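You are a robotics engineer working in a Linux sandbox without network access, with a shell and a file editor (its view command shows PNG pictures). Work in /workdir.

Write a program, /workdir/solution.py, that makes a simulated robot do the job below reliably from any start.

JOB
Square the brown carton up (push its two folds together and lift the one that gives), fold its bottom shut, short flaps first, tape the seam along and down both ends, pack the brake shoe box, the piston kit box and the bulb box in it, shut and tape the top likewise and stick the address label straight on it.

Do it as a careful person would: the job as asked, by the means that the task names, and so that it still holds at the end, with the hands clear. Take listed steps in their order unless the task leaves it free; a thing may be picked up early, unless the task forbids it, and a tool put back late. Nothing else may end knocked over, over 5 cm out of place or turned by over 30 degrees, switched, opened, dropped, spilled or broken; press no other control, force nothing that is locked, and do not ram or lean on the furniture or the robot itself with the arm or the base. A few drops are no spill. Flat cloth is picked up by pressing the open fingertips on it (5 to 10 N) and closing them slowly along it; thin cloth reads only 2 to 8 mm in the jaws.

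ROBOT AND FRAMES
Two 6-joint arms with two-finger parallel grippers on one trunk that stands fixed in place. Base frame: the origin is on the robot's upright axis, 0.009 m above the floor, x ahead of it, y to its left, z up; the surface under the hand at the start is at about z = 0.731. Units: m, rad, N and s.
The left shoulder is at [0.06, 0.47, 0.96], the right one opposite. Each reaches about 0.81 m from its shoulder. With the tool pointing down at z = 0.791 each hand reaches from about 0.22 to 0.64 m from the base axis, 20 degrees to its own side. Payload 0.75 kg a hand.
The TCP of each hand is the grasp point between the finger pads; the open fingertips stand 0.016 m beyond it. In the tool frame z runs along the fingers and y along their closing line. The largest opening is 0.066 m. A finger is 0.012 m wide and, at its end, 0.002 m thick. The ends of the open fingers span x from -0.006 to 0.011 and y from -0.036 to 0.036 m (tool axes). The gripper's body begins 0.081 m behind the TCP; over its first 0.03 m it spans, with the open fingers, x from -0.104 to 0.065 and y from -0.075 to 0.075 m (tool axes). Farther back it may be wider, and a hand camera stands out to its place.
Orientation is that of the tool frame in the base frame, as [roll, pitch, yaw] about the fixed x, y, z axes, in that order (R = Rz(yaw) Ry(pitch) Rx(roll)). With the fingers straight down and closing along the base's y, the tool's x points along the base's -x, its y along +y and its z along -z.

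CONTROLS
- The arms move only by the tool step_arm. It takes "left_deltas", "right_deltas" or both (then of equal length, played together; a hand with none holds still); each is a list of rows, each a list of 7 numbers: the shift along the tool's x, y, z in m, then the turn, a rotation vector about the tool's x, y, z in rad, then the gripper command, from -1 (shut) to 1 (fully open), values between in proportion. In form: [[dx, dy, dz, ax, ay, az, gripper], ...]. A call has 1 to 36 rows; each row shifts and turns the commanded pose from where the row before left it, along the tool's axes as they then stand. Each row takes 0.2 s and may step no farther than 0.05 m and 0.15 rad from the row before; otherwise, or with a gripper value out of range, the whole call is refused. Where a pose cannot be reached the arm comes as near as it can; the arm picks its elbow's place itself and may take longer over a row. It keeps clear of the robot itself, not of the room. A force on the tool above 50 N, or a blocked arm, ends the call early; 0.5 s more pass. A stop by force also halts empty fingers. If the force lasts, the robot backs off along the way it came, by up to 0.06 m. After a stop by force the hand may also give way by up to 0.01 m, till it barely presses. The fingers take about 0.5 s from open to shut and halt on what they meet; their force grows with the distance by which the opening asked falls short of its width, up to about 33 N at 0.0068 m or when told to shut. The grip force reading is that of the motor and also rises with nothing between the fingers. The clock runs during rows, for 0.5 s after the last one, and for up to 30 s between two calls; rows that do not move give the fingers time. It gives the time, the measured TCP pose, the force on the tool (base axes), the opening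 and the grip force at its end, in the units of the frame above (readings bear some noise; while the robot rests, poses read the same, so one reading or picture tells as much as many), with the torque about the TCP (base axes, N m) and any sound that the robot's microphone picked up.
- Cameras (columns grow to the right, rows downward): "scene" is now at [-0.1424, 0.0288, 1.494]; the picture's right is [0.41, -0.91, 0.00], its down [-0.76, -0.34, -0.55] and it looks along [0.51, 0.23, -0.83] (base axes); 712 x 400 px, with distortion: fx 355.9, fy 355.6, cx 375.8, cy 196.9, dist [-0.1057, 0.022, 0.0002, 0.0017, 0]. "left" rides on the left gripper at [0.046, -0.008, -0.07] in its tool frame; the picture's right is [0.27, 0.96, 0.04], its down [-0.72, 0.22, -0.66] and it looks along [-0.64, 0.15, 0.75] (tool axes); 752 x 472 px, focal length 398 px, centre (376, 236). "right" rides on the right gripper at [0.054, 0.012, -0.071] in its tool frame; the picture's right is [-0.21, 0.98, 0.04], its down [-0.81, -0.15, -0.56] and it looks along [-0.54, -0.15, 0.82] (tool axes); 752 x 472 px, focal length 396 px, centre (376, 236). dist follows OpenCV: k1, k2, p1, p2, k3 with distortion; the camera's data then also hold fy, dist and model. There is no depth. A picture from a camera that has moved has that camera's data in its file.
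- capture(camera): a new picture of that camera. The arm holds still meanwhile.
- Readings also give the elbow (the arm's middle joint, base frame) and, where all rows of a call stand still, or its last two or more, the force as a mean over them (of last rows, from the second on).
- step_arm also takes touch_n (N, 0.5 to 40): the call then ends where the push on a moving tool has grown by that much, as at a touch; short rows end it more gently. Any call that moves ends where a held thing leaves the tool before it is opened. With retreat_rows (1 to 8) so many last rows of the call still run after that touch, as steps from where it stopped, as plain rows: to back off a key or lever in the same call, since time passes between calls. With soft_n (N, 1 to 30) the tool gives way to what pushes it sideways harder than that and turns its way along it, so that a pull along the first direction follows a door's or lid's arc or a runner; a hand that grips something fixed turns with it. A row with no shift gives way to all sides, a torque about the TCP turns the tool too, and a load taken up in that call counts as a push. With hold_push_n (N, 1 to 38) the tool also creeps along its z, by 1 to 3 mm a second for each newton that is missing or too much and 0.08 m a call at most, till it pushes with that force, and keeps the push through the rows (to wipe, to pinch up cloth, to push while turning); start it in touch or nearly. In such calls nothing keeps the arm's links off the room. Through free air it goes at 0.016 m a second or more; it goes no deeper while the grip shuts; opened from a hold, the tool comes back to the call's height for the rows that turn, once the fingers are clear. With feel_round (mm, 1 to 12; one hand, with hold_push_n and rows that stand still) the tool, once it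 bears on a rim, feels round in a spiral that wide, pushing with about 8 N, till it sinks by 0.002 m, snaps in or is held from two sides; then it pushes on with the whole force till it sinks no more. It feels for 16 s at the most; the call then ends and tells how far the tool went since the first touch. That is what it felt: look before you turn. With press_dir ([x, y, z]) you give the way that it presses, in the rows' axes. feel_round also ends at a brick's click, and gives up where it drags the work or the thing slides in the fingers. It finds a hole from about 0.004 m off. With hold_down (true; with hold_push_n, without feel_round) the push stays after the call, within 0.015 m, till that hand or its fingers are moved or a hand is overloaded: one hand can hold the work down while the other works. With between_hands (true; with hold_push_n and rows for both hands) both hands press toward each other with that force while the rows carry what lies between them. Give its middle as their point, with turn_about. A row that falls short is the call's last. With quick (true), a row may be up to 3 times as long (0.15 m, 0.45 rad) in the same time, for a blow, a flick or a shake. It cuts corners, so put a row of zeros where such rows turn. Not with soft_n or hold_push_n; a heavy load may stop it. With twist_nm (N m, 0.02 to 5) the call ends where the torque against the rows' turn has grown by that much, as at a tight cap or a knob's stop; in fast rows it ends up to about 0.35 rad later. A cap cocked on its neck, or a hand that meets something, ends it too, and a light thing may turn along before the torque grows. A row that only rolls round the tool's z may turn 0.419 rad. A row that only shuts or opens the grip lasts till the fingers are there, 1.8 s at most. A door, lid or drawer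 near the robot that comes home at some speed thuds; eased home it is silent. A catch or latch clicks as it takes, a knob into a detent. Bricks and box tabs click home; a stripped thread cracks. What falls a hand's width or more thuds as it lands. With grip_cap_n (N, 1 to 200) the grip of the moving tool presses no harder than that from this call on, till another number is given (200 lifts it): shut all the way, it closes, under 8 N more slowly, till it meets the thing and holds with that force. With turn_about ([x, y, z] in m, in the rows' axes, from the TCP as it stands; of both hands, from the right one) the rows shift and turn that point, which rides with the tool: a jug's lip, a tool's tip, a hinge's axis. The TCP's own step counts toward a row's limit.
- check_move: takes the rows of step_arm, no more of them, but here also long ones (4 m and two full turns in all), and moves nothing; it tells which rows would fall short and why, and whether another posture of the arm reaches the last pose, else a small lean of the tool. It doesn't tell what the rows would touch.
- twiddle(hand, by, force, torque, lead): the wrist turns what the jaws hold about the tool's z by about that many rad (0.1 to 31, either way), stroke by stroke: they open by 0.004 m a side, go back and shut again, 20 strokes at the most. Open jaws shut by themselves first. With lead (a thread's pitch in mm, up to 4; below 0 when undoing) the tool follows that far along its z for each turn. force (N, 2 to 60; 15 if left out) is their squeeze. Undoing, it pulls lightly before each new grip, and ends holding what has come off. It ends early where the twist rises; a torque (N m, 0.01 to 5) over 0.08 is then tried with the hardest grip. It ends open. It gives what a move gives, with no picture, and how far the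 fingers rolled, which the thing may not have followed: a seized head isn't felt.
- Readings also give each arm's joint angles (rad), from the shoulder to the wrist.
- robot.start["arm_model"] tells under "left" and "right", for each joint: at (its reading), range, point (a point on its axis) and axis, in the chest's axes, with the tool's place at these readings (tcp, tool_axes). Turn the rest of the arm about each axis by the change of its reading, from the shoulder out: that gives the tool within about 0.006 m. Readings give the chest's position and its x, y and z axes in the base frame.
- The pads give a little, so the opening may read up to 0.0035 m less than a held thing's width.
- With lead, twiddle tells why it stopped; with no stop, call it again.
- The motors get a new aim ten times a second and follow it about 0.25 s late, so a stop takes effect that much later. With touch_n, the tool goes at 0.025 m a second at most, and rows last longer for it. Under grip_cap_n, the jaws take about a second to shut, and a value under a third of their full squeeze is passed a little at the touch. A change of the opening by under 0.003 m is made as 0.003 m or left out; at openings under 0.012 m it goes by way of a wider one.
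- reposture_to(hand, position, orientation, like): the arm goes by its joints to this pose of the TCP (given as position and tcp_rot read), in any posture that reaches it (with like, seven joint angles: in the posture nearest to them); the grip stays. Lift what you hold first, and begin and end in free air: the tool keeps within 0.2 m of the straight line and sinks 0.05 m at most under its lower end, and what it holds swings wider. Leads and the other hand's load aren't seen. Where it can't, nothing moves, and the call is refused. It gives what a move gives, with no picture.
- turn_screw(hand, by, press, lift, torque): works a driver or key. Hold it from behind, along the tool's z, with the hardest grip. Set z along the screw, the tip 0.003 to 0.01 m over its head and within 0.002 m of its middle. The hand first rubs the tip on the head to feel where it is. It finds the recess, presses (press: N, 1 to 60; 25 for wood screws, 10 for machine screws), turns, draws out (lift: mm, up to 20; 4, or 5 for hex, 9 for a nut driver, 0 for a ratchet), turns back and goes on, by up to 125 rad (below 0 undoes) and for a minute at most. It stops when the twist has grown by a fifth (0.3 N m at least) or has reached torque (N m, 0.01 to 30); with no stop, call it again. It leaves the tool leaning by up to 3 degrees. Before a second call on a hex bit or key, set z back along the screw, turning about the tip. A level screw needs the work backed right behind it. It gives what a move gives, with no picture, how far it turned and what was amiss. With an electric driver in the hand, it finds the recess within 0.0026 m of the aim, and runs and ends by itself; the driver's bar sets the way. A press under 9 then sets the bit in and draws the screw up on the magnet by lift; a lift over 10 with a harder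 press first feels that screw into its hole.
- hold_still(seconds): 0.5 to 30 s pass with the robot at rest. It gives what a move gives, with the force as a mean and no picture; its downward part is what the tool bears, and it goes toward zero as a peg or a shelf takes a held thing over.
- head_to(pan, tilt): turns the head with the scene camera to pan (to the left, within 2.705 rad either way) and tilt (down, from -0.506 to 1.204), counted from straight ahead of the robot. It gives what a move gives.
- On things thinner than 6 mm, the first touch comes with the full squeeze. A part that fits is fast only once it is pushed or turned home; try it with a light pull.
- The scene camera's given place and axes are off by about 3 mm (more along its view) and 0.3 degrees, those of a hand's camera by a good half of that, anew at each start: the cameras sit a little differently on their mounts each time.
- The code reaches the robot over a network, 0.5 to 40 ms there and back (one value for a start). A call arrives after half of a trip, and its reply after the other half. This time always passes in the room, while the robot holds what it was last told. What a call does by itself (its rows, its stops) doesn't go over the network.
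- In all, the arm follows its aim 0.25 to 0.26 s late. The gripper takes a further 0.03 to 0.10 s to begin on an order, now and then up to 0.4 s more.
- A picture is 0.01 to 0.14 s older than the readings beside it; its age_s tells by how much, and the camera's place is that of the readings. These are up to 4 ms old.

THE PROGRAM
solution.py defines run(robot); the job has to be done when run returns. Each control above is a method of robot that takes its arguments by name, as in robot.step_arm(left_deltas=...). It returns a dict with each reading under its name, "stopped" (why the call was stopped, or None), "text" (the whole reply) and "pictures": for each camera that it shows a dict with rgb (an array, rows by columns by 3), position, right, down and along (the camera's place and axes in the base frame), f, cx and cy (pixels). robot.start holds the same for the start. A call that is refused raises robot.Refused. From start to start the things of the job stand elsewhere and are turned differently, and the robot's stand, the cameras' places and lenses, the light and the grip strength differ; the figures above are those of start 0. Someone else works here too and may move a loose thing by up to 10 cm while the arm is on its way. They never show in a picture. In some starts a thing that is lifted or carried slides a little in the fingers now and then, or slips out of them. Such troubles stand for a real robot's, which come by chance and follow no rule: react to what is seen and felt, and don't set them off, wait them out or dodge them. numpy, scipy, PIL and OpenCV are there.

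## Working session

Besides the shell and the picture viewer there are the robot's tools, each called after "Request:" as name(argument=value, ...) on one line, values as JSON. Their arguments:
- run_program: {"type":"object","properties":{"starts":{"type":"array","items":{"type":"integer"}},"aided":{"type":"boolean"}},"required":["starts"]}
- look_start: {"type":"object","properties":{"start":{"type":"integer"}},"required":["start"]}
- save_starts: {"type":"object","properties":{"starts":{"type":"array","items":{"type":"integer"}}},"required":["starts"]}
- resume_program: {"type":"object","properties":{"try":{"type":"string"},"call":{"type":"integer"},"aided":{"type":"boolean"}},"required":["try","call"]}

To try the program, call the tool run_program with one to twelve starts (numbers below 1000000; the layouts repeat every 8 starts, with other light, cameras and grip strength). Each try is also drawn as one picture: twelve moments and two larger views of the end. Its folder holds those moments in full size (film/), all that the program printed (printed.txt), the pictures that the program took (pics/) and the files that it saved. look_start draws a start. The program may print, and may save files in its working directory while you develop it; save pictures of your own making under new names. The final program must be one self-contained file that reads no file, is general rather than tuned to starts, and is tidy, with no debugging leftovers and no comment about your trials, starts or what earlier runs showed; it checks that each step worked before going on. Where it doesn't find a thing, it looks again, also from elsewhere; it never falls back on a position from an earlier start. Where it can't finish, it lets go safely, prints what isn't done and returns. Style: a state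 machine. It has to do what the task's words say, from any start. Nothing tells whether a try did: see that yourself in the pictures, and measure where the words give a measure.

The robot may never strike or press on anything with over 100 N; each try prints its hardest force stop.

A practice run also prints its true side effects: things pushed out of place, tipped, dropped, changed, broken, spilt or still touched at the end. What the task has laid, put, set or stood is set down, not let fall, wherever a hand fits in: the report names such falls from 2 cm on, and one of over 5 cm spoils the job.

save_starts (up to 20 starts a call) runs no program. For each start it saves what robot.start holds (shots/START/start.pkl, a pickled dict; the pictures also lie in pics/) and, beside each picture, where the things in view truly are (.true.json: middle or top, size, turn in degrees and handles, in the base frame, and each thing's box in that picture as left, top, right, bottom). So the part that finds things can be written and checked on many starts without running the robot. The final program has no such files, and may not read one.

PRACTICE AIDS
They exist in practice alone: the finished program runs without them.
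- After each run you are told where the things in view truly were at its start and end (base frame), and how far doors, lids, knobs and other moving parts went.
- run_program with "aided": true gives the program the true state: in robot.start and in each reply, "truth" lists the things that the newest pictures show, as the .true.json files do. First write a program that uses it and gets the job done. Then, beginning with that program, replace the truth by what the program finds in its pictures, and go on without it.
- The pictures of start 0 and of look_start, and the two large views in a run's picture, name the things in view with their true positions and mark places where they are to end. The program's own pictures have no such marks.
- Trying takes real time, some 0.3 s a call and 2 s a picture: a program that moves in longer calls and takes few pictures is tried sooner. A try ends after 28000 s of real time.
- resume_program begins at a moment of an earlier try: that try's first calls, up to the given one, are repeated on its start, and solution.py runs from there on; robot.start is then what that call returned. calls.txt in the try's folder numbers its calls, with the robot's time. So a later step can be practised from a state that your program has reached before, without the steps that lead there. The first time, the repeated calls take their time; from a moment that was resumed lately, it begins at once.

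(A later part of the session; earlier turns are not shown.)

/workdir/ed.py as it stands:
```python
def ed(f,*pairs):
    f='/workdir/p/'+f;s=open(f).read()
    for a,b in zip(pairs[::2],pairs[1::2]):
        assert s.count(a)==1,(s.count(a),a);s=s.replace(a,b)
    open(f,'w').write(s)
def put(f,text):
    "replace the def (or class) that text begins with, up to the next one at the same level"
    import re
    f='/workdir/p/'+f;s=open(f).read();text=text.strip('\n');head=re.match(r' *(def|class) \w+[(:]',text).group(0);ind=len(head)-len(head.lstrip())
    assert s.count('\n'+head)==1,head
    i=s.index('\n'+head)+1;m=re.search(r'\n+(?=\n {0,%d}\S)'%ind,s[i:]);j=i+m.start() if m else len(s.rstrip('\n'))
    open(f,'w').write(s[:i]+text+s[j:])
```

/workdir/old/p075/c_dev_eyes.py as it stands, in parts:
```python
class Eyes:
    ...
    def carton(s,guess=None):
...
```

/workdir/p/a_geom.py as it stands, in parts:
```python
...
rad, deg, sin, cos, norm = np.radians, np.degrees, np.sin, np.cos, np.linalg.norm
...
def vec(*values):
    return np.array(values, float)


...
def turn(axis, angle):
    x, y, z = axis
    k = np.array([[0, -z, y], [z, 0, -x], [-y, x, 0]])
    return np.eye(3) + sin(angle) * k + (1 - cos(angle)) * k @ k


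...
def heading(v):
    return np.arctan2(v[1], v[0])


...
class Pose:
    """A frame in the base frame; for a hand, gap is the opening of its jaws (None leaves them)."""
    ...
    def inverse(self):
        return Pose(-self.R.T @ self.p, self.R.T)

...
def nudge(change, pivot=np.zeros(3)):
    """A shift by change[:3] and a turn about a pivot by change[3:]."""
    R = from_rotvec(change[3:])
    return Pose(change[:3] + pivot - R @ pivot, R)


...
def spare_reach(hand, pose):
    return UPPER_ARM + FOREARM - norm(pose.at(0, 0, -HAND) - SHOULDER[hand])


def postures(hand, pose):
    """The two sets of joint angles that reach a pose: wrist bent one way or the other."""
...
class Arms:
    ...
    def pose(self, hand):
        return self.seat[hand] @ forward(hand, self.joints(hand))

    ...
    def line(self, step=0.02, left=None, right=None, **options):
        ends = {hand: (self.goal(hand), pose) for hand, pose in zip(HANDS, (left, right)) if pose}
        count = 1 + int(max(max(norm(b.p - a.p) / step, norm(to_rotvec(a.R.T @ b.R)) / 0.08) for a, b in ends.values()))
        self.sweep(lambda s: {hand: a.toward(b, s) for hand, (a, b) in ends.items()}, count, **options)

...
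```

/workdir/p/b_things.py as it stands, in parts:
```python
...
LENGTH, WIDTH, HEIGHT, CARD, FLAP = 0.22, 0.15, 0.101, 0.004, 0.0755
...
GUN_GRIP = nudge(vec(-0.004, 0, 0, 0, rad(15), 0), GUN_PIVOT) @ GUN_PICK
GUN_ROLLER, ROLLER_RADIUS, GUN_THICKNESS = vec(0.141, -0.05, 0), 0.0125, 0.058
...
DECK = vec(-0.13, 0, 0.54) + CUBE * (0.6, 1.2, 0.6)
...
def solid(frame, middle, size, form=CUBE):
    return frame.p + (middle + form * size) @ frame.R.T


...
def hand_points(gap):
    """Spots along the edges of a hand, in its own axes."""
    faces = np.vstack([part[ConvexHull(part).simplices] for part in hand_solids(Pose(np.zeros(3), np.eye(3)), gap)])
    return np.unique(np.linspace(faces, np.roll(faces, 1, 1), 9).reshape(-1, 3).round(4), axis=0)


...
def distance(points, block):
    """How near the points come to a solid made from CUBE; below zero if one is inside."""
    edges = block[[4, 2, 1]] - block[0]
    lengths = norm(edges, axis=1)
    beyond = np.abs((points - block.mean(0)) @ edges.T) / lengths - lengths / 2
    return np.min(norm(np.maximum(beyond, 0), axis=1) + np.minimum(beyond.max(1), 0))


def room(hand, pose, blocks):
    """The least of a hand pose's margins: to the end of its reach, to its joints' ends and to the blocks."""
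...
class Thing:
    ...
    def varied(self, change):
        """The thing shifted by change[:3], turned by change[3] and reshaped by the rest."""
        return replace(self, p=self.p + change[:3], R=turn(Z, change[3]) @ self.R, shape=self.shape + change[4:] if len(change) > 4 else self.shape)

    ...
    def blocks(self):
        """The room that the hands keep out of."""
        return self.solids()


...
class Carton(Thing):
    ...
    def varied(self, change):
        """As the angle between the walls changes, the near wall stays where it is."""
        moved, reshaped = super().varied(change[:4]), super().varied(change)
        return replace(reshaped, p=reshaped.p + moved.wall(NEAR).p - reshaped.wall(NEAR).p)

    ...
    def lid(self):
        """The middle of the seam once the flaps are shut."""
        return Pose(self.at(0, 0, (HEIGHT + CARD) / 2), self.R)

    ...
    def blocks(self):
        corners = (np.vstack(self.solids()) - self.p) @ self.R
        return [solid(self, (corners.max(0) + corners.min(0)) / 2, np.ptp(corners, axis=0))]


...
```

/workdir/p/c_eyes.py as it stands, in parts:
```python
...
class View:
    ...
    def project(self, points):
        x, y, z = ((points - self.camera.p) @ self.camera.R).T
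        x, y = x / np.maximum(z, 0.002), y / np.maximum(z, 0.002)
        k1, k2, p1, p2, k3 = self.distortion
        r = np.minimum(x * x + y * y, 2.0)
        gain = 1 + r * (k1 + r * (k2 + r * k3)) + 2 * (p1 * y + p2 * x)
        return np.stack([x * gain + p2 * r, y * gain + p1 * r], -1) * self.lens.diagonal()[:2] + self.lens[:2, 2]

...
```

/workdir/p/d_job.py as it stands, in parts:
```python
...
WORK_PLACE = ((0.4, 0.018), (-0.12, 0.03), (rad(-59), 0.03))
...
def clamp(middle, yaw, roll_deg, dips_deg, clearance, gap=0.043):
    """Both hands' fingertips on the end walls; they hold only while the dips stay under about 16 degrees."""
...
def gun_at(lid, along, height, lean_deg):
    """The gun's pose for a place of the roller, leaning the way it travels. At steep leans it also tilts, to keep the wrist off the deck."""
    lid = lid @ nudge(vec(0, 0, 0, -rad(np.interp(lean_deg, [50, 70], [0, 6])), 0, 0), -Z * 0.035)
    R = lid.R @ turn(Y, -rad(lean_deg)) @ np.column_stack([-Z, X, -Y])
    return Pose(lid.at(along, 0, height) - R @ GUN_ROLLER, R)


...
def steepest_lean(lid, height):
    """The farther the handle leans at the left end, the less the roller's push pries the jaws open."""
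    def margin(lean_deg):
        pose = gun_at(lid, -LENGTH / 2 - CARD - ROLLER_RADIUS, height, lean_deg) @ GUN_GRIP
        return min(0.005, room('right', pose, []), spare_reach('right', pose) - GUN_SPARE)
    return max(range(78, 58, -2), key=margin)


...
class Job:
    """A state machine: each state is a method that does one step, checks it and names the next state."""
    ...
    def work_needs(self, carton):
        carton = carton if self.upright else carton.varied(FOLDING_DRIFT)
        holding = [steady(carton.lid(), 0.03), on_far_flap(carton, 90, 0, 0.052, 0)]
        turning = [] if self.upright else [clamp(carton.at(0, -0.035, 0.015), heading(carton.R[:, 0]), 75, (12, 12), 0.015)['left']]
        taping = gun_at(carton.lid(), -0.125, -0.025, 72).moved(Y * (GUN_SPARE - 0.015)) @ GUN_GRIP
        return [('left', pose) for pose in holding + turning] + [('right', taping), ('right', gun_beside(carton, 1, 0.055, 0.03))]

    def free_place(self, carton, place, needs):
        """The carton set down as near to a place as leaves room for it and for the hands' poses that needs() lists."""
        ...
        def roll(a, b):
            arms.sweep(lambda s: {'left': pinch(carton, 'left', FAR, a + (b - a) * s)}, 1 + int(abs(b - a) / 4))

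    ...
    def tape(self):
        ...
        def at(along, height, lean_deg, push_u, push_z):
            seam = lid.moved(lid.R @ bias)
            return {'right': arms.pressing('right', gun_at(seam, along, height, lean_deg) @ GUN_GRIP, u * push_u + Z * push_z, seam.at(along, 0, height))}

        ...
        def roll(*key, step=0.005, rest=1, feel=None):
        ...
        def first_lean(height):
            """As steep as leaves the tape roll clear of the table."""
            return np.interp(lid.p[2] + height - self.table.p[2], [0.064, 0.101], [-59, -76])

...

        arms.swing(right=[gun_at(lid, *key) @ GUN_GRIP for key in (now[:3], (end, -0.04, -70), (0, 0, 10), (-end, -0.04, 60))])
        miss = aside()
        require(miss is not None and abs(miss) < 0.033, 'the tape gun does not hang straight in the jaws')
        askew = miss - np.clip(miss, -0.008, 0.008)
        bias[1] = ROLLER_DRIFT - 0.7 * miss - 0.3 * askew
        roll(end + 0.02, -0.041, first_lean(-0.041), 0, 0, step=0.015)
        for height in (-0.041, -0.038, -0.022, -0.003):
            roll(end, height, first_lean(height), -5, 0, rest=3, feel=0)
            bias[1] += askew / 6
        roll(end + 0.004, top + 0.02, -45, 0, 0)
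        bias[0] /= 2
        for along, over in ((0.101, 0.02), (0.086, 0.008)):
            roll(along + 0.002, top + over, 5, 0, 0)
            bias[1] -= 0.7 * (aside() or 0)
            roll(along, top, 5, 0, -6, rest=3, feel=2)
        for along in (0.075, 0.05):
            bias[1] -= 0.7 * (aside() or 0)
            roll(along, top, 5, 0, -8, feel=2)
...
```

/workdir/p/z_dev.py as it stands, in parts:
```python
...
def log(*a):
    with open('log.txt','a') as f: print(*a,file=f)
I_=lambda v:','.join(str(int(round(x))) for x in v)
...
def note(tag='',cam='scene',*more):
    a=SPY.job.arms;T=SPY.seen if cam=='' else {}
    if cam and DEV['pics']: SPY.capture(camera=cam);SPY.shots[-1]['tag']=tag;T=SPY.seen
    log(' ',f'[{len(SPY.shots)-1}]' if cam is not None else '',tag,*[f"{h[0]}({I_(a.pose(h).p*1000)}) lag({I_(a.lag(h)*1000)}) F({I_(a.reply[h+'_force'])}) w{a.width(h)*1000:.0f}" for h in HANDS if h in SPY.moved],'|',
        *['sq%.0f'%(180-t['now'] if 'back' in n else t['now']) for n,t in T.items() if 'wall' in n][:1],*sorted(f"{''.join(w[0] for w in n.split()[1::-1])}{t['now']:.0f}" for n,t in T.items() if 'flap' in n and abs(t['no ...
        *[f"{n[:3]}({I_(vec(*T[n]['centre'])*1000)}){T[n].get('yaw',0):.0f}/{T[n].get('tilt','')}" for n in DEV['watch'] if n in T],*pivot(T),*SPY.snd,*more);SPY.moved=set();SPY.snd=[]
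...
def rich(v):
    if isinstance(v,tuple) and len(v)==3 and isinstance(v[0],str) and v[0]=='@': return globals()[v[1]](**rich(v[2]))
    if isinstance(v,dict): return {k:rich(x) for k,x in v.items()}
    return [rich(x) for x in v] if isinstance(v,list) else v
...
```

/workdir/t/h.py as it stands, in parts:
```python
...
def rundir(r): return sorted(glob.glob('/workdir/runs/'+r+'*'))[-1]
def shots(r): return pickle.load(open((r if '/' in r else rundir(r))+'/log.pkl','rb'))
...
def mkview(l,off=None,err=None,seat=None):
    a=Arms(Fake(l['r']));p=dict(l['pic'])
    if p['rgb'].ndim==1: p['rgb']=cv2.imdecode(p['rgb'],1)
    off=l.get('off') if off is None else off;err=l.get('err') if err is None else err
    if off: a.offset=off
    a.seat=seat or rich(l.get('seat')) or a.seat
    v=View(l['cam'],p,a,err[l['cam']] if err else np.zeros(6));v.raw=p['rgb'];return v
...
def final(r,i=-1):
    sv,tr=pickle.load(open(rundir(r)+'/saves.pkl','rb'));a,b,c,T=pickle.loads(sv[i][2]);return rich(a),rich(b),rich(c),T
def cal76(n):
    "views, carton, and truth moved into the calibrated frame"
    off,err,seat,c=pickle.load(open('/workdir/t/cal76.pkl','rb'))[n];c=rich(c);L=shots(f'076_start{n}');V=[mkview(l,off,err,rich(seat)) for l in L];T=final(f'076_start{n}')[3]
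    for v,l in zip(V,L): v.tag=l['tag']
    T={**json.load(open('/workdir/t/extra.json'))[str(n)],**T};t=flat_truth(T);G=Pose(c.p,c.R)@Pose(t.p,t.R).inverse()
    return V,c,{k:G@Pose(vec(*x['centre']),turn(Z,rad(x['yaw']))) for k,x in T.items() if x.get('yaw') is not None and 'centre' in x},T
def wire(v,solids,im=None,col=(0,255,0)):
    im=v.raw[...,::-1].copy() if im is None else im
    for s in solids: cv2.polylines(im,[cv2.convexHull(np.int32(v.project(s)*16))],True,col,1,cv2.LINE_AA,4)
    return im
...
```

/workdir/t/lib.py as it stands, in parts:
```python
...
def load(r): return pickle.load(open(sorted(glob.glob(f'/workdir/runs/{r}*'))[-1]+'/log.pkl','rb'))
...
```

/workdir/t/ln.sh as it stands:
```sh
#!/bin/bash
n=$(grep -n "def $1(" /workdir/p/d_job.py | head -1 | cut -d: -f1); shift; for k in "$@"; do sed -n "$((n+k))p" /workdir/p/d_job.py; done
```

```bash
cd /workdir && cat > t/ts.py <<'E'
import sys,glob,re
for r in sorted(sum((glob.glob(f'/workdir/runs/{a}*') for a in sys.argv[1:]),[])):
    L=open(r+'/log.txt').read().split('\n')
    for i,l in enumerate(L):
        if l.startswith('  roll'):
            res=[x.split()[1] for x in L[i:i+12] if x.startswith('  tape')]
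            s=' '.join(w.split('>')[0]+':'+re.sub(r'[-0-9,]','',w.split('>')[1]) for w in l.split()[1:] if re.sub(r'[-0-9,]','',w.split('>')[1]))
            f=lambda t:''.join('#' if int(v)<85 else '.' for v in t.split(','))
            print(r[-11:-8],r[-2:],f(res[2])[::-1] if len(res)>2 else '', ('ok' if '.' not in f(res[0]) else f(res[0])) if res else '',f(res[1]) if len(res)>1 else '',s)
E
python3 t/ts.py 125 118
```

```text
118 39 ##### ok ##### 126,-38:r 126,-22:r 126,-3:r 101,12:r 86,12:r 50,12:r 0,12:r -60,12:rr -103,12:r -126,-16:r -126,-31:r -126,-50:r -126,-50:s
118 39 ##### ok ##### 126,-38:r 126,-3:r 86,12:r 50,12:r 0,12:r -60,12:rr -103,12:r -126,-31:r -126,-50:rsr -126,-50:s
118 42 ##### ok ##### 126,-41:r 126,-3:r 101,12:r 86,12:r 75,12:r 50,12:r 0,12:rr -60,12:rr -103,12:r -126,-16:r -126,-31:r
118 42 ##### ok ##### 126,-22:r 130,32:r 101,12:r 86,12:r 50,12:r 0,12:rr -60,12:rr -103,12:r -126,-13:r -126,-16:r -126,-31:r -126,-50:sr -126,-50:rs
118 43 ##### ok ##### 126,-22:r 126,-3:r 101,12:r 86,12:r 50,12:r 0,12:rr -60,12:rr -103,12:rr -126,-16:r -126,-31:r -126,-50:!
118 43 ##### ok ##### 126,-38:r 126,-22:r 126,-3:r 101,12:r 86,12:r 50,12:r 0,12:r -60,12:rr -103,12:rr -126,-16:r -126,-50:!
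118 44 ##### ok ##### 126,-38:r 126,-22:r 126,-3:r 101,12:r 86,12:r 50,12:r 0,12:rr -60,12:rr -103,12:rr -126,-16:r -126,-31:r -126,-50:s
118 44 ##### ok ##### 126,-38:r 126,-22:r 126,-3:r 101,12:r 86,12:r 50,12:r 0,12:rr -60,12:rr -103,12:r -107,14:r -126,-13:r -126,-31:r -126,-50:rsr -126,-50:s
118 46 ##### ok ##### 126,-22:r 126,-3:r 101,12:r 86,12:r 50,12:r 0,12:rr -60,12:rr -103,12:rr -126,-13:r -126,-16:r -126,-50:s
118 46 ##### ok ##### 126,-41:r 126,-3:r 101,12:r 86,12:r 50,12:r 0,12:r -60,12:rr -103,12:rr -126,-16:r -126,-31:r -126,-50:rsr -126,-50:s
118 48 ..... ok ##### 126,-38:r 126,-3:! 101,12:sr 86,12:r 50,12:r 0,12:r -60,12:rr -103,12:r -126,-13:r -126,-31:!r -126,-50:! -126,-50:!
118 48 ..... ok ##### 101,12:r 86,12:r 50,12:r 0,12:r -60,12:rr -103,12:r -126,-16:r -126,-31:r -126,-50:!
125 48 ##### ok ##### 126,-41:r 126,-22:r 101,12:r 75,12:r 50,12:r 0,12:rr -60,12:rr -103,12:r -107,14:r -126,-13:r -126,-16:r -126,-50:!
125 50 ##### ok ##### 126,-41:r 126,-3:r 101,12:r 86,12:r 50,12:r 0,12:r -60,12:rr -103,12:rr -126,-16:r -126,-31:r -126,-50:s
125 50 ##### ok ##### 126,-38:r 126,-22:r 126,-3:r 101,12:r 86,12:r 50,12:r 0,12:rr -60,12:rr -103,12:r -107,14:r -126,-16:r -126,-31:r -126,-50:sr -126,-50:rs
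125 51 ##### ok ##### 126,-41:r 126,-22:r 101,12:r 86,12:r 50,12:r 0,12:r -60,12:rr -103,12:r -126,-16:r -126,-31:r -126,-50:! -126,-50:!
125 51 ##### ok ..... 126,-38:r 126,-22:! 126,-3:!r 101,12:r 86,12:r 50,12:r 0,12:r -60,12:rr -103,12:r -126,-31:! -126,-50:! -126,-50:!
125 51 ##### ok ..... 126,-38:r 126,-22:! 126,-3:!r 101,12:r 86,12:r 50,12:r 0,12:r -60,12:rr -103,12:r -126,-16:! -126,-31:! -126,-50:! -126,-50:!
125 52 ..... ok ..... 126,-41:r 101,12:sr 86,12:r 50,12:r 0,12:r -60,12:rr -103,12:r -126,-31:! -126,-50:! -126,-50:!
125 52 ##... ok ##### 126,-41:r 126,-3:!r 101,12:sr 86,12:r 50,12:r 0,12:r -60,12:rr -103,12:r -126,-31:r -126,-50:! -126,-50:!
125 52 ##... ok ##### 126,-41:r 101,12:sr 86,12:r 50,12:r 0,12:r -60,12:rr -103,12:rr -126,-31:sr -126,-50:! -126,-50:!
125 52 ##... ok ##### 126,-41:r 126,-3:!r 101,12:sr 86,12:r 50,12:r 0,12:r -60,12:rr -103,12:r -126,-31:! -126,-50:! -126,-50:!
125 52 ##... ok ##### 126,-41:r 101,12:sr 86,12:r 50,12:r 0,12:r -60,12:rr -103,12:rr -126,-31:!sr -126,-50:! -126,-50:!
125 53 ##### ok ##### 126,-38:r 126,-22:r 126,-3:r 101,12:r 86,12:r 50,12:r 0,12:rr -60,12:rr -103,12:rr -126,-16:r -126,-31:r -126,-50:r -126,-50:s
125 53 ##### ok ##### 126,-38:r 126,-22:r 126,-3:r 88,20:r 86,12:r 50,12:r 0,12:r -60,12:rr -103,12:r -126,-31:r -126,-50:r -126,-50:srs
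125 55 ##### ok ##### 126,-38:r 126,-3:r 101,12:r 86,12:r 50,12:r 0,12:r -60,12:rr -103,12:r -126,-16:r -126,-31:r -126,-50:s
125 55 ##### ok ##### 126,-41:r 126,-3:r 101,12:r 86,12:r 50,12:r 0,12:r -60,12:rr -103,12:r -126,-16:r -126,-50:rsr -126,-50:s
```

```bash
cd /workdir && cp -r p old/p125 && cat mk2 | head -40 && cat > /tmp/e.py <<'E'
from ed import *
ed('d_job.py',"""            roll(end, height, first_lean(height), -5, 0, rest=3, feel=0)
""","""            roll(end, height, first_lean(height), -5, 0, rest=3, feel=0)
            note(height, 'scene', gunrel(self))  #D
""")
s=open('p/z_dev.py').read()
s=s.replace("TAPE=[]\n","""TAPE=[]
def gunrel(job):
    SPY.capture(camera='scene');SPY.shots.pop();T=SPY.seen;t=T.get('red tape gun');R=job.carton.lid().R
    if not t or 'brown carton' not in T: return ''
    c=vec(*T['brown carton']['centre']);g=job.arms.pose('right')@GUN_GRIP.inverse()
    return f"c{np.round((c-job.carton.p)@R*1000,1)} g{np.round((vec(*t['centre'])-c)@R*1000,1)} h{np.round((vec(*t['handles'][0])-c)@R*1000,1)} tq{job.arms.reply['right_wrist_torque']@R[:,1]:.2f}"
""")
open('p/z_dev.py','w').write(s)
E
python3 - < /tmp/e.py; sed -n 181,196p p/b_things.py; ./mk2 -r 125_start52 -i 11 -stop lift_gun
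```

```text
#!/usr/bin/env python3
# mk2 [-r RUN -i SAVE] [-state S] [-stop S] [-n count] [-w watch,..] [-q] [-final]
import argparse,glob,pickle,base64,re
ap=argparse.ArgumentParser()
for o in('-r','-state','-stop'): ap.add_argument(o)
ap.add_argument('-i',type=int,default=-1);ap.add_argument('-n',type=int,default=999);ap.add_argument('-t',type=int,default=0);ap.add_argument('-w',default='brown carton');ap.add_argument('-q',action='store_true');ap.add_argument('-final',action='store_true')
a=ap.parse_args();F=sorted(glob.glob('/workdir/p/*.py'))
if a.final: s=''.join(l for f in F if 'dev' not in f for l in open(f) if not l.rstrip().endswith('#D')).rstrip()+'\n'
else:
    D=dict(troubles=a.t,call=0,saved=None,state=a.state,stop=a.stop,count=a.n,watch=a.w.split(','),pics=not a.q,reply=None)
    if a.r:
        run=sorted(glob.glob('/workdir/runs/'+a.r+'*'))[-1];st,n,blob,r=pickle.load(open(run+'/saves.pkl','rb'))[0][a.i]
        D.update(call=n,saved=base64.b64encode(blob).decode());pickle.dump(r,open('/tmp/reply.pkl','wb'));print('resume',run.split('/')[-1],'call',n,st)
    s=''.join(open(f).read() for f in F)+f'DEV={D!r}\n'
open('/workdir/solution.py','w').write(s);compile(s,'solution.py','exec')
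class Gun(Thing):
    """Lies on its side, with x from the handle toward the roller."""
    name: str = 'tape gun'
    colour, likeness, turn_deg = ORANGE, 0.65, 180

    def solids(self):
        return [solid(self, (-0.088, -0.017, 0), 1, HANDLE), solid(self, (0.036, 0.0105, 0.001), (0.107, 0.107, 0.048), DRUM)]

    def blocks(self):
        parts = (-0.088, -0.017, 0.13, 0.022), (0.036, 0.01, 0.106, 0.07), (0.036, 0.01, 0.07, 0.106), (0.11, -0.03, 0.085, 0.065)
        return [solid(self, (x, y, 0), (length, width, GUN_THICKNESS)) for x, y, length, width in parts]


def swivel(angle):
    return nudge(vec(0, 0, 0, 0, angle, 0), GUN_PIVOT)

resume 125_start52 call 181 tape
```

Request:
resume_program(try="125_start52", call=181, aided=true)

```text
start 52: the program ran to its end; ended at 428 s after 46 calls; force stops 0; side effects: pa carton back bottom is still touched; pa gun is still touched; picture: runs/126_start52/film.png
truly, at the start (base frame, m): brown carton middle [0.413, -0.099, 0.747], turned -83.0 degrees; brake shoe box middle [0.404, 0.141, 0.767], turned -93.0 degrees; brown carton inside top [0.369, -0.105, 0.824], turned -83.0 degrees; piston kit box middle [0.57, 0.072, 0.769], turned 48.0 degrees; bulb box middle [0.506, 0.172, 0.765], turned 95.0 degrees; address label middle [0.685, 0.166, 0.82], turned -104.0 degrees; brown carton front bottom flap middle [0.325, -0.11, 0.747], turned to 0.0 degrees (shut 90.0, open 0.0); brown carton left bottom flap middle [0.324, -0.075, 0.754], turned to 0.0 degrees (shut 90.0, open 0.0); brown carton left wall middle [0.408, -0.064, 0.754], turned to 2.0 degrees (shut 90.0, open 0.0); brown carton back bottom flap middle [0.344, -0.259, 0.756], turned to 0.0 degrees (shut 90.0, open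 0.0); brown carton back wall middle [0.432, -0.248, 0.756], turned to 178.0 degrees (shut 90.0, open 0.0); brown carton left top flap middle [0.493, -0.053, 0.754], turned to 0.0 degrees (shut 90.0, open 0.0); brown carton front top flap middle [0.501, -0.088, 0.747], turned to 0.0 degrees (shut 90.0, open 0.0); brown carton back top flap middle [0.52, -0.236, 0.756], turned to 0.0 degrees (shut 90.0, open 0.0); red tape gun middle [0.388, -0.441, 0.774], turned -45.0 degrees; carton leaflet middle [0.744, -0.19, 0.878], turned -105.0 degrees
truly, at the end (base frame, m): brown carton middle [0.352, -0.15, 0.872], turned -53.0 degrees; brake shoe box middle [0.404, 0.141, 0.767], turned -93.0 degrees; brown carton inside top [0.414, -0.104, 0.916], turned -53.0 degrees; bulb box middle [0.506, 0.172, 0.765], turned 95.0 degrees; address label middle [0.685, 0.166, 0.82], turned -104.0 degrees; brown carton left bottom flap middle [0.37, -0.045, 0.918], turned to 90.0 degrees (shut 90.0, open 0.0); brown carton back bottom flap middle [0.445, -0.081, 0.922], turned to 90.3 degrees (shut 90.0, open 0.0); brown carton left wall middle [0.347, -0.014, 0.872], turned to 90.1 degrees (shut 90.0, open 0.0); red tape gun middle [0.321, 0.015, 1.018], turned -54.0 degrees; brown carton front bottom flap middle [0.383, -0.127, 0.922], turned to 90.2 degrees (shut 90.0, open 0.0); brown carton left top flap middle [0.347, -0.014, 0.787], turned to -0.0 degrees (shut 90.0, open 0.0); brown carton right bottom flap middle [0.458, -0.163, 0.918], turned to 90.0 degrees (shut 90.0, open 0.0); brown carton right wall middle [0.481, -0.194, 0.872], turned to 90.1 degrees (shut 90.0, open 0.0); brown carton front top flap middle [0.354, -0.149, 0.783], turned to 3.3 degrees (shut 90.0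, open 0.0); brown carton right top flap middle [0.48, -0.194, 0.787], turned to 0.0 degrees (shut 90.0, open 0.0); label feeder middle [0.71, 0.16, 0.783], turned -104.0 degrees
truly, parts that move: brown carton front bottom flap turns from 90 (shut) to 0 (open) degrees: 0 at the start, -0.9 to 90.3 on the way, 90.2 at the end; brown carton left bottom flap turns from 90 (shut) to 0 (open) degrees: 0 at the start, 0 to 128.3 on the way, 90 at the end; brown carton left wall turns from 90 (shut) to 0 (open) degrees: 2 at the start, 2 to 135 on the way, 90.1 at the end; brown carton back bottom flap turns from 90 (shut) to 0 (open) degrees: 0 at the start, -1.5 to 90.3 on the way, 90.3 at the end; brown carton back wall turns from 90 (shut) to 0 (open) degrees: 178 at the start, 45 to 178 on the way, 89.9 at the end; brown carton left top flap turns from 90 (shut) to 0 (open) degrees: 0 at the start, 0 to 0 on the way, -0 at the end; brown carton front top flap turns from 90 (shut) to 0 (open) degrees: 0 at the start, 0 to 8.1 on the way, 3.3 at the end; brown carton back top flap turns from 90 (shut) to 0 (open) degrees: 0 at the start, -3 to 2.2 on the way, -0.1 at the end
```

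```bash
cd /workdir && grep -v "^==" runs/126*/log.txt | cut -c1-330 | sed -n 2,8p
```

```text
  aside 8 0.47
  [2] -0.041 r(626,-383,903) lag(-3,11,-1) F(12,-5,-12) w19 | sq90 bb90 bf90 bl90 br90 tb-3 bro(349,-152,871)-53/90 droop2 c[ -2.6 -74.9   0.1] g[275.6  73.8  -4. ] h[361.   71.7  38. ] tq-0.42
  [3] -0.038 r(626,-381,905) lag(-3,10,0) F(10,-5,-12) w19 | sq90 bb90 bf90 bl90 br90 tb-3 bro(349,-152,871)-53/90 droop-1 c[ -2.6 -74.9   0.1] g[275.2  71.6  -3. ] h[360.   73.7  39. ] tq-0.60
  [4] -0.022 r(624,-379,921) lag(-2,9,0) F(11,-4,-12) w20 | sq90 bb90 bf90 bl90 br90 tb-3 bro(349,-152,871)-53/90 droop-0 c[ -2.6 -74.9   0.1] g[275.2  71.6   8. ] h[357.2  73.3  57. ] tq-0.75
  [5] -0.003 r(623,-378,940) lag(-2,10,0) F(10,-4,-13) w20 | sq90 bb90 bf90 bl90 br90 tb-3 bro(349,-152,871)-53/90 droop-2 c[ -2.6 -74.9   0.1] g[275.7  68.8  23. ] h[356.4  73.9  74. ] tq-0.78
  aside -2 0.45
  aside 0 0.45
```

```bash
cd /workdir && export OPENBLAS_NUM_THREADS=1; sed -n 1,75p p/b_things.py | cut -c1-200; grep -n "GUN_PIVOT,\|^GUN_GRIP\|^GUN_PI" old/*/b_things.py | cut -c1-200; python3 t/v.py -r 125_start52 -i=40,41,42,47 -s 0.75 -n 2
```

```text
# ---------------------------------------------------------------- the things, as sets of convex solids

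LENGTH, WIDTH, HEIGHT, CARD, FLAP = 0.22, 0.15, 0.101, 0.004, 0.0755
NEAR, RIGHT, FAR, LEFT = range(4)
LYING, STANDING, UPRIGHT = WIDTH / 2 + CARD, HEIGHT / 2 + FLAP, (HEIGHT + CARD) / 2

GUN_PIVOT, GUN_PICK = vec(-0.069, -0.017, 0), Pose(vec(-0.072, -0.017, -0.014), np.diag([1.0, -1, -1]))
GUN_GRIP = nudge(vec(-0.004, 0, 0, 0, rad(15), 0), GUN_PIVOT) @ GUN_PICK
GUN_ROLLER, ROLLER_RADIUS, GUN_THICKNESS = vec(0.141, -0.05, 0), 0.0125, 0.058
GUN_BALANCE, GUN_WEIGHT = vec(0.035, 0.01, 0), 3.5

LABEL_LENGTH, LABEL_WIDTH, FEEDER_HEIGHT = 0.114, 0.076, 0.0755

BROWN, ORANGE, BRIGHT, WHITE = vec(1, 0, -1), vec(0.5, -0.2, -0.3), vec(0.1, 0.1, 0.1), vec(-0.2, 0, 0.45)
BLUE, RED, YELLOW = vec(-0.6, 0, 0.6), vec(0.6, -0.9, 0.3), vec(0, 0.6, -0.6)
BOXES = {'brake shoe box': (BLUE, vec(0.115, 0.055, 0.042)), 'piston kit box': (RED, vec(0.075, 0.055, 0.045)),
         'bulb box': (YELLOW, vec(0.075, 0.038, 0.038))}

CUBE = np.array([(x, y, z) for x in (-0.5, 0.5) for y in (-0.5, 0.5) for z in (-0.5, 0.5)])
HANDLE = np.vstack([CUBE * (vec(0.1205, 0.0148, 0.026) + axis * 0.007) for axis in (X, Y, Z)])
DECK = vec(-0.13, 0, 0.54) + CUBE * (0.6, 1.2, 0.6)
DRUM = np.array([level(angle) / 2 + Z * z for angle in np.arange(24) * np.pi / 12 for z in (-0.5, 0.5)])
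FINGER = np.array([(x, y, z) for z, xs, thickness in ((16, (-4, 11), 2), (-30, (-17, 24), 20), (-52, (-25, 30), 24), (-79, (-17, 24), 24))
                   for x in xs for y in (0, thickness)]) / 1000
MOTOR = np.array([(x, y, z) for x, z in ((-100, -98), (-117, -126), (-74, -146), (-38, -140), (-38, -120)) for y in (-25, 25)]) / 1000


def solid(frame, middle, size, form=CUBE):
    return frame.p + (middle + form * size) @ frame.R.T


def hand_solids(pose, gap):
    fingers = [solid(pose, Y * side * gap / 2, (1, side, 1), FINGER) for side in (-1, 1)]
    return fingers + [solid(pose, (0.004, 0, -0.092), (0.041, 0.15, 0.025)), solid(pose, (0.045, 0, -0.084), (0.041, 0.042, 0.022)),
                      solid(pose, 0, 1, MOTOR), solid(pose, (-0.005, 0, -0.165), (0.066, 0.06, 0.14))]


@cache
def hand_points(gap):
    """Spots along the edges of a hand, in its own axes."""
    faces = np.vstack([part[ConvexHull(part).simplices] for part in hand_solids(Pose(np.zeros(3), np.eye(3)), gap)])
    return np.unique(np.linspace(faces, np.roll(faces, 1, 1), 9).reshape(-1, 3).round(4), axis=0)


def arm_solids(hand, q, gap):
    base = turn(Z, SIDE[hand] * q[0])
    upper = Pose(SHOULDER[hand], base @ turn(Y, q[1] + ELBOW_CRANK))
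    lower = Pose(upper.at(0, 0, UPPER_ARM), base @ turn(Y, q[1] + q[2]))
    return hand_solids(forward(hand, q), gap) + [solid(link, Z * 0.14, (0.07, 0.08, 0.36)) for link in (lower, upper)]


def distance(points, block):
    """How near the points come to a solid made from CUBE; below zero if one is inside."""
    edges = block[[4, 2, 1]] - block[0]
    lengths = norm(edges, axis=1)
    beyond = np.abs((points - block.mean(0)) @ edges.T) / lengths - lengths / 2
    return np.min(norm(np.maximum(beyond, 0), axis=1) + np.minimum(beyond.max(1), 0))


def room(hand, pose, blocks):
    """The least of a hand pose's margins: to the end of its reach, to its joints' ends and to the blocks."""
    reach = spare_reach(hand, pose) - 0.008
    if reach <= 0:
        return reach
    points = solid(pose, 0, 1, hand_points(round(pose.gap or 0, 3)))
    return min(reach, max(map(joint_room, postures(hand, pose))) / 6, *(distance(points, block) for block in (DECK, *blocks)))


def roomiest(hand, poses, blocks, enough=0.008):
    """The first of the poses that has enough room, or else the one with the most."""
    return max(poses, key=lambda pose: min(room(hand, pose, blocks), enough))


@dataclass
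class Thing:
old/p075/b_things.py:11:GUN_GRIP, GUN_ROLLER, ROLLER_RADIUS = vec(-0.055, -0.017, -0.004), vec(0.141, -0.05, 0), 0.0125
old/p087/b_things.py:7:GUN_GRIP = Pose(vec(-0.044, -0.017, 0.009), np.diag([1.0, -1, -1]))
old/p093/b_things.py:7:GUN_GRIP = Pose(vec(-0.041, -0.017, 0.009), np.diag([1.0, -1, -1]))
old/p099/b_things.py:7:GUN_GRIP = Pose(vec(-0.041, -0.017, 0.009), np.diag([1.0, -1, -1]))
old/p100/b_things.py:7:GUN_GRIP = Pose(vec(-0.041, -0.017, 0.009), np.diag([1.0, -1, -1]))
old/p101/b_things.py:7:GUN_GRIP = Pose(vec(-0.044, -0.017, 0), np.diag([1.0, -1, -1]))
old/p102/b_things.py:7:GUN_GRIP = Pose(vec(-0.044, -0.017, 0), np.diag([1.0, -1, -1]))
old/p107/b_things.py:7:GUN_PIVOT, GUN_PICK = vec(-0.069, -0.017, 0), Pose(vec(-0.072, -0.017, -0.014), np.diag([1.0, -1, -1]))
old/p107/b_things.py:8:GUN_GRIP = nudge(vec(-0.004, 0, 0, 0, rad(15), 0), GUN_PIVOT) @ GUN_PICK
old/p113/b_things.py:7:GUN_PIVOT, GUN_PICK = vec(-0.069, -0.017, 0), Pose(vec(-0.072, -0.017, -0.014), np.diag([1.0, -1, -1]))
old/p113/b_things.py:8:GUN_GRIP = nudge(vec(-0.004, 0, 0, 0, rad(15), 0), GUN_PIVOT) @ GUN_PICK
old/p115/b_things.py:7:GUN_PIVOT, GUN_PICK = vec(-0.069, -0.017, 0), Pose(vec(-0.072, -0.017, -0.014), np.diag([1.0, -1, -1]))
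old/p115/b_things.py:8:GUN_GRIP = nudge(vec(-0.004, 0, 0, 0, rad(15), 0), GUN_PIVOT) @ GUN_PICK
old/p125/b_things.py:7:GUN_PIVOT, GUN_PICK = vec(-0.069, -0.017, 0), Pose(vec(-0.072, -0.017, -0.014), np.diag([1.0, -1, -1]))
old/p125/b_things.py:8:GUN_GRIP = nudge(vec(-0.004, 0, 0, 0, rad(15), 0), GUN_PIVOT) @ GUN_PICK
```

View /workdir/t/a.png

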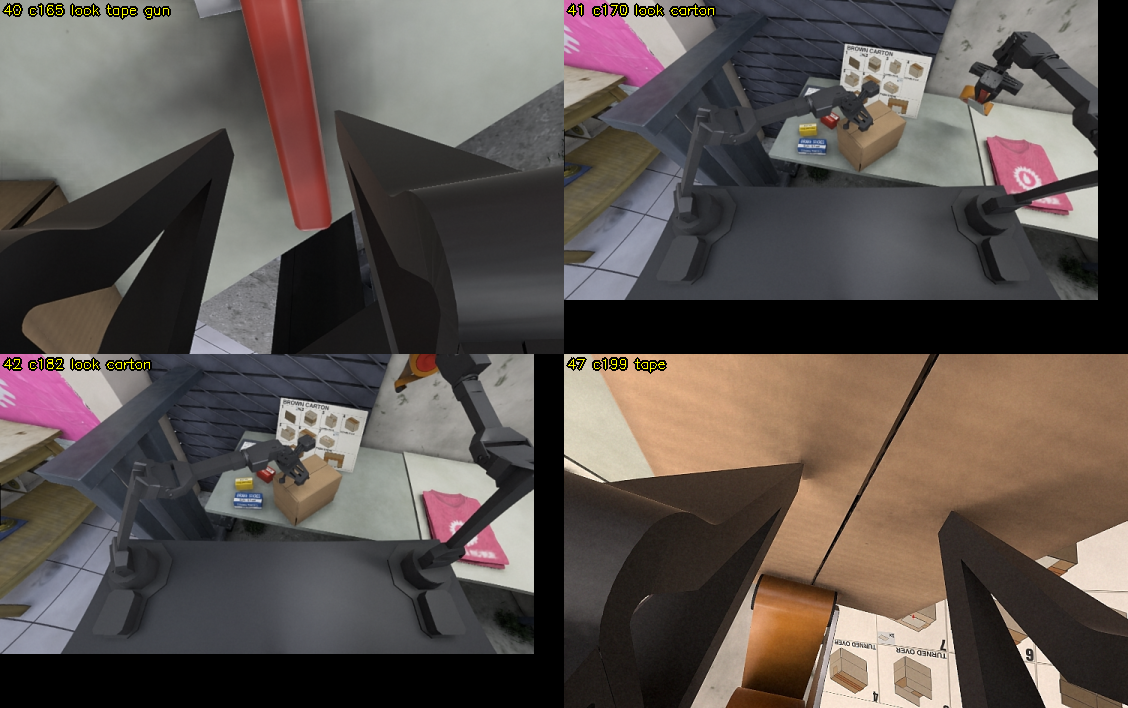

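```bash
cd /workdir && export OPENBLAS_NUM_THREADS=1; cat t/q2.py | head -20; cat > /tmp/q.py <<'E'
exec(open('/workdir/t/h.py').read())
for r in sorted(glob.glob('/workdir/runs/125*')+glob.glob('/workdir/runs/118*')):
    sv,tr=pickle.load(open(r+'/saves.pkl','rb'));done=set()
    for k,s in enumerate(sv):
        if s[0]!='lift_gun': continue
        J=rich(pickle.loads(s[2])[0]);c=J['carton'];lid=c.lid()
        if J['upright'] in done: continue
        done.add(J['upright'])
        o=[]
        for h in (-0.013,-0.031,-0.05):
            o.append(steepest_lean(lid,h))
        t=[]
        for lean in (60,66,72,78):
            pose=gun_at(lid,-LENGTH/2-CARD-ROLLER_RADIUS,-0.016,lean)@GUN_GRIP
            pts=solid(pose,0,1,hand_points(0))
            t.append(f"{lean}:s{spare_reach('right',pose)*1000:.0f} d{distance(pts,DECK)*1000:.0f} j{deg(max(map(joint_room,postures('right',pose)))):.0f}")
        print(r[-2:],'top' if J['upright'] else 'bot',I_([*lid.p*1000,deg(heading(lid.R[:,0]))]),o,*t)
E
python3 /tmp/q.py
```

```text
exec(open('/workdir/t/h.py').read())
def tau(h,q,gun):
    P=forward(h,q);rad_=level(SIDE[h]*q[0]);x=lambda p:(p-SHOULDER[h])@rad_
    e=UPPER_ARM*sin(q[1]+ELBOW_CRANK);w=x(P.at(0,0,-HAND))
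    return 9.8*(1.3*e/2+1.0*(e+w)/2+0.6*w+0.7*x(P.at(0,0,-0.12))+gun*0.35*x(P.at(*GUN_GRIP.inverse().at(*GUN_BALANCE))))
if __name__=='__main__':
  for r in sorted(sum((glob.glob(f'/workdir/runs/{a}*') for a in sys.argv[1:]),[])):
    tr=pickle.load(open(r+'/saves.pkl','rb'))[1];out=r[-11:]
    for h in HANDS:
        D=[];S=[]
        for (n0,_,_,a),(n,st,d,b) in zip(tr,tr[1:]):
            if not d[h][4]: continue
            qa,qb=(np.delete(x[h+'_joint angles'],2) for x in(a,b));gun=h=='right' and 0.017<b[h+'_gripper_width']<0.028 and 'gun' in st or st=='tape' and h=='right';lag=d[h][1][1]-qb[1]
            if qb[1]<qa[1]-0.05 and (gun or st in('survey',)) and not b['stopped']: D.append((tau(h,qb,gun),-lag*1000))
            if lag<-0.075 and qb[1]>qa[1]-0.02: S.append('%.1f:%d'%(tau(h,qb,gun),-lag*1000))
        D=np.array(D);k=D[:,1]/D[:,0];out+=f" | {h[0]} lag/tau {np.percentile(k,70):.1f} max {max(tau(h,np.delete(b[h+'_joint angles'],2),h=='right' and st=='tape') for _,st,_,b in tr):.1f} stuck {' '.join(S[:7])}"
    print(out)
39 bot 402,-110,911,-58 [76, 78, 78] 60:s114 d108 j33 66:s104 d92 j30 72:s97 d76 j28 78:s93 d58 j25
39 top 422,-129,837,-60 [76, 70, 68] 60:s124 d49 j26 66:s113 d35 j23 72:s104 d17 j21 78:s97 d3 j18
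42 bot 398,-117,912,-52 [78, 78, 78] 60:s151 d109 j39 66:s142 d93 j37 72:s135 d76 j34 78:s131 d57 j32
42 top 421,-133,838,-54 [72, 66, 60] 60:s159 d38 j31 66:s148 d23 j29 72:s140 d7 j26 78:s134 d-9 j23
43 bot 408,-120,910,-53 [78, 78, 78] 60:s147 d107 j38 66:s137 d91 j36 72:s131 d75 j33 78:s127 d56 j31
43 top 414,-90,836,-55 [68, 66, 60] 60:s109 d35 j24 66:s98 d21 j21 72:s89 d5 j18 78:s83 d-11 j15
44 bot 405,-95,924,-57 [66, 68, 70] 60:s103 d121 j33 66:s94 d105 j30 72:s87 d89 j27 78:s83 d71 j25
44 top 421,-122,850,-57 [78, 72, 66] 60:s129 d54 j28 66:s118 d40 j26 72:s110 d24 j23 78:s104 d4 j20
46 bot 416,-107,913,-57 [74, 78, 78] 60:s112 d112 j33 66:s103 d96 j30 72:s96 d80 j28 78:s92 d62 j25
46 top 420,-130,840,-58 [74, 70, 64] 60:s136 d45 j28 66:s125 d31 j26 72:s116 d14 j23 78:s110 d-5 j20
48 bot 407,-120,909,-55 [78, 78, 78] 60:s137 d105 j37 66:s128 d90 j34 72:s121 d73 j32 78:s117 d55 j29
48 bot 390,-119,909,-55 [78, 78, 78] 60:s139 d106 j37 66:s130 d91 j35 72:s123 d74 j32 78:s118 d55 j29
50 bot 390,-126,911,-55 [78, 78, 78] 60:s143 d108 j38 66:s134 d93 j36 72:s127 d76 j33 78:s123 d57 j30
50 top 426,-130,838,-59 [76, 72, 68] 60:s127 d50 j27 66:s117 d35 j24 72:s108 d17 j21 78:s101 d4 j19
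51 bot 404,-100,911,-53 [78, 78, 78] 60:s127 d107 j35 66:s118 d92 j33 72:s111 d75 j30 78:s107 d56 j28
51 top 413,-88,837,-57 [62, 62, 60] 60:s98 d38 j22 66:s87 d24 j19 72:s78 d8 j16 78:s71 d-9 j13
52 bot 411,-110,923,-54 [78, 78, 78] 60:s133 d120 j38 66:s124 d105 j35 72:s118 d88 j33 78:s114 d70 j30
53 bot 410,-103,923,-52 [78, 78, 78] 60:s134 d120 j38 66:s125 d105 j35 72:s118 d88 j33 78:s115 d69 j31
53 top 423,-108,850,-54 [76, 70, 64] 60:s132 d50 j29 66:s121 d35 j26 72:s113 d19 j24 78:s107 d1 j21
55 bot 392,-115,910,-58 [78, 78, 78] 60:s122 d107 j34 66:s112 d91 j32 72:s105 d75 j29 78:s100 d56 j27
55 top 423,-129,836,-58 [74, 70, 64] 60:s130 d46 j27 66:s119 d31 j24 72:s111 d14 j22 78:s104 d-2 j19
```

```bash
cd /workdir && export OPENBLAS_NUM_THREADS=1; cat > /tmp/q.py <<'E'
exec(open('/workdir/t/h.py').read())
V,c,P,T=cal76(0)
ims=[]
for v in V:
    print(v.tag,end=';')
g=P['red tape gun']
for v in [v for v in V if 'gun' in str(v.tag)][:2]:
    im=v.raw[...,::-1].copy()
    for x in (-0.06,-0.04,-0.02):
        for z,col in ((0.029,(0,255,0)),):
            a,b=v.project(np.array([g.at(x,-0.05,z),g.at(x,0.02,z)]));cv2.line(im,tuple(np.int32(a)),tuple(np.int32(b)),col,1)
    ims.append(im)
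cv2.imwrite('/workdir/t/a.png',np.hstack(ims))
E
python3 /tmp/q.py
```

```text
survey;survey;survey;survey;survey;survey;survey;survey;survey;survey;survey;survey;survey;survey;survey;survey;red tape gun;red tape gun;red tape gun;brake shoe box;piston kit box;bulb box;
```

View /workdir/t/a.png

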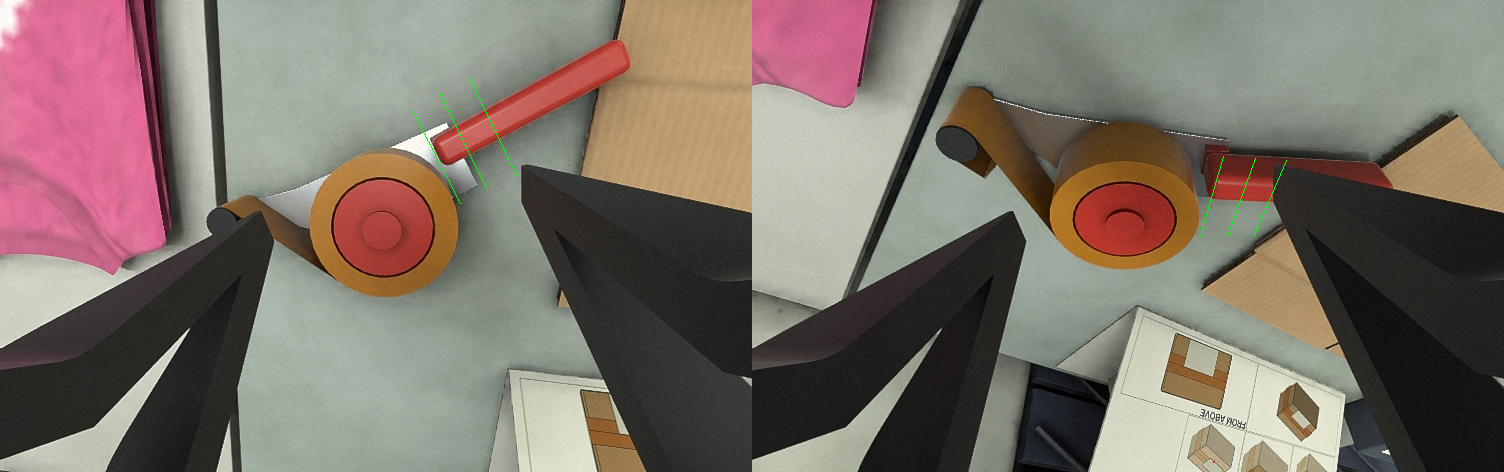

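```bash
cd /workdir && export OPENBLAS_NUM_THREADS=1; cat > /tmp/e.py <<'E'
from ed import *
ed('b_things.py',"vec(-0.069, -0.017, 0), Pose(vec(-0.072,","vec(-0.06, -0.017, 0), Pose(vec(-0.063,")
E
python3 - < /tmp/e.py; cat > /tmp/q.py <<'E'
exec(open('/workdir/t/h.py').read())
def g(lid,along,height,lean,tilt):
    lid = lid @ nudge(vec(0, 0, 0, -rad(tilt), 0, 0), -Z * 0.035)
    R = lid.R @ turn(Y, -rad(lean)) @ np.column_stack([-Z, X, -Y])
    return Pose(lid.at(along, 0, height) - R @ GUN_ROLLER, R)@GUN_GRIP
for r in ['118_start42','125_start51','125_start55']:
    sv,tr=pickle.load(open(rundir(r)+'/saves.pkl','rb'))
    s=[s for s in sv if s[0]=='lift_gun'][1]
    J=rich(pickle.loads(s[2])[0]);c=J['carton'];lid=c.lid()
    for h in (-0.013,-0.031,-0.047):
      print(r,h,*[f"t{tilt}:{max(l for l in range(40,92,2) if all(distance(solid(g(lid,-0.1265,h,k,tilt),0,1,hand_points(0.02)),DECK)>0.005 for k in range(40,l+1,2)))}/s{spare_reach('right',g(lid,-0.1265,h,82,tilt))*1000:.0f}" for tilt in (0,6,10,14,18)])
sv,tr=pickle.load(open(rundir('125_start51')+'/saves.pkl','rb'))
s=[s for s in sv if s[0]=='shift'][0];J=rich(pickle.loads(s[2])[0]);job=Job.__new__(Job);job.__dict__.update(J)
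print(job.gun.p,deg(heading(job.gun.R[:,0])),job.gun_place.p)
c=job.free_place(job.carton,WORK_PLACE,job.work_needs);print(c.p,deg(heading(c.R[:,0])))
for y in (-0.09,-0.105,-0.12):
    m=c.varied(vec(0,y-c.p[1],0,0));hull,=m.blocks();B=job.blocks()
    print(y,I_([1000*min(distance(hull,b),distance(b,hull)) for b in B]),I_([1000*room(h,p,B) for h,p in job.work_needs(m)+list(clamp(m.at(0,0,0.033),heading(m.R[:,0]),0,(13,13),0.01).items())]))
E
python3 /tmp/q.py
```

```text
118_start42 -0.013 t0:70/s140 t6:72/s137 t10:74/s133 t14:76/s129 t18:78/s123
118_start42 -0.031 t0:64/s136 t6:66/s135 t10:68/s133 t14:70/s130 t18:72/s126
118_start42 -0.047 t0:60/s133 t6:62/s133 t10:64/s132 t14:66/s131 t18:68/s128
125_start51 -0.013 t0:70/s78 t6:72/s75 t10:74/s71 t14:76/s67 t18:78/s62
125_start51 -0.031 t0:64/s75 t6:68/s73 t10:70/s71 t14:72/s68 t18:74/s65
125_start51 -0.047 t0:60/s71 t6:62/s72 t10:64/s71 t14:66/s69 t18:68/s66
125_start55 -0.013 t0:72/s110 t6:74/s107 t10:76/s104 t14:80/s100 t18:84/s95
125_start55 -0.031 t0:66/s107 t6:70/s106 t10:72/s104 t14:76/s101 t18:78/s97
125_start55 -0.047 t0:62/s103 t6:66/s104 t10:70/s103 t14:72/s101 t18:74/s99
[ 0.5192 -0.3867  0.7632] -5.979759349653743 [ 0.5192 -0.3467  0.7632]
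[ 0.418  -0.13    0.7845] -60.71887338539248
-0.09 152,148,143,231,212,214 40,71,-12,109,40,10
-0.105 137,135,130,218,225,227 31,59,-8,111,40,-1
-0.12 122,121,117,205,237,241 21,46,9,112,40,-10
```

```bash
cd /workdir && export OPENBLAS_NUM_THREADS=1; cat > /tmp/q.py <<'E'
exec(open('/workdir/t/h.py').read())
ims=[]
for r in ['125_start48','115_start41','125_start50','125_start51','125_start52','125_start53','118_start46','125_start55']:
    J=final(r,1)[0];g=J['gun'];a=np.vstack(g.blocks())[:,1].max()+0.34
    print(r,I_([*g.p*1000,deg(heading(g.R[:,0]))]),round(a,3))
    if a>0.03:
        L=shots(r);v=mkview([l for l in L if l['cam']=='scene'][2]);im=wire(v,g.varied(vec(0,-0.08,0,0)).blocks());ims.append(cv2.resize(im[60:260,330:712],None,fx=1.3,fy=1.3))
if len(ims)%2: ims.append(ims[0]*0)
cv2.imwrite('/workdir/t/a.png',np.vstack([np.hstack(ims[i:i+2]) for i in range(0,len(ims),2)]))
E
python3 /tmp/q.py
```

```text
125_start48 405,-459,760,-69 0.022
115_start41 473,-353,776,40 0.087
125_start50 539,-429,762,-31 -0.017
125_start51 521,-348,761,-6 0.055
125_start52 385,-446,774,-46 0.001
125_start53 481,-432,774,27 -0.003
118_start46 419,-478,764,-29 -0.068
125_start55 412,-499,760,-112 -0.006
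```

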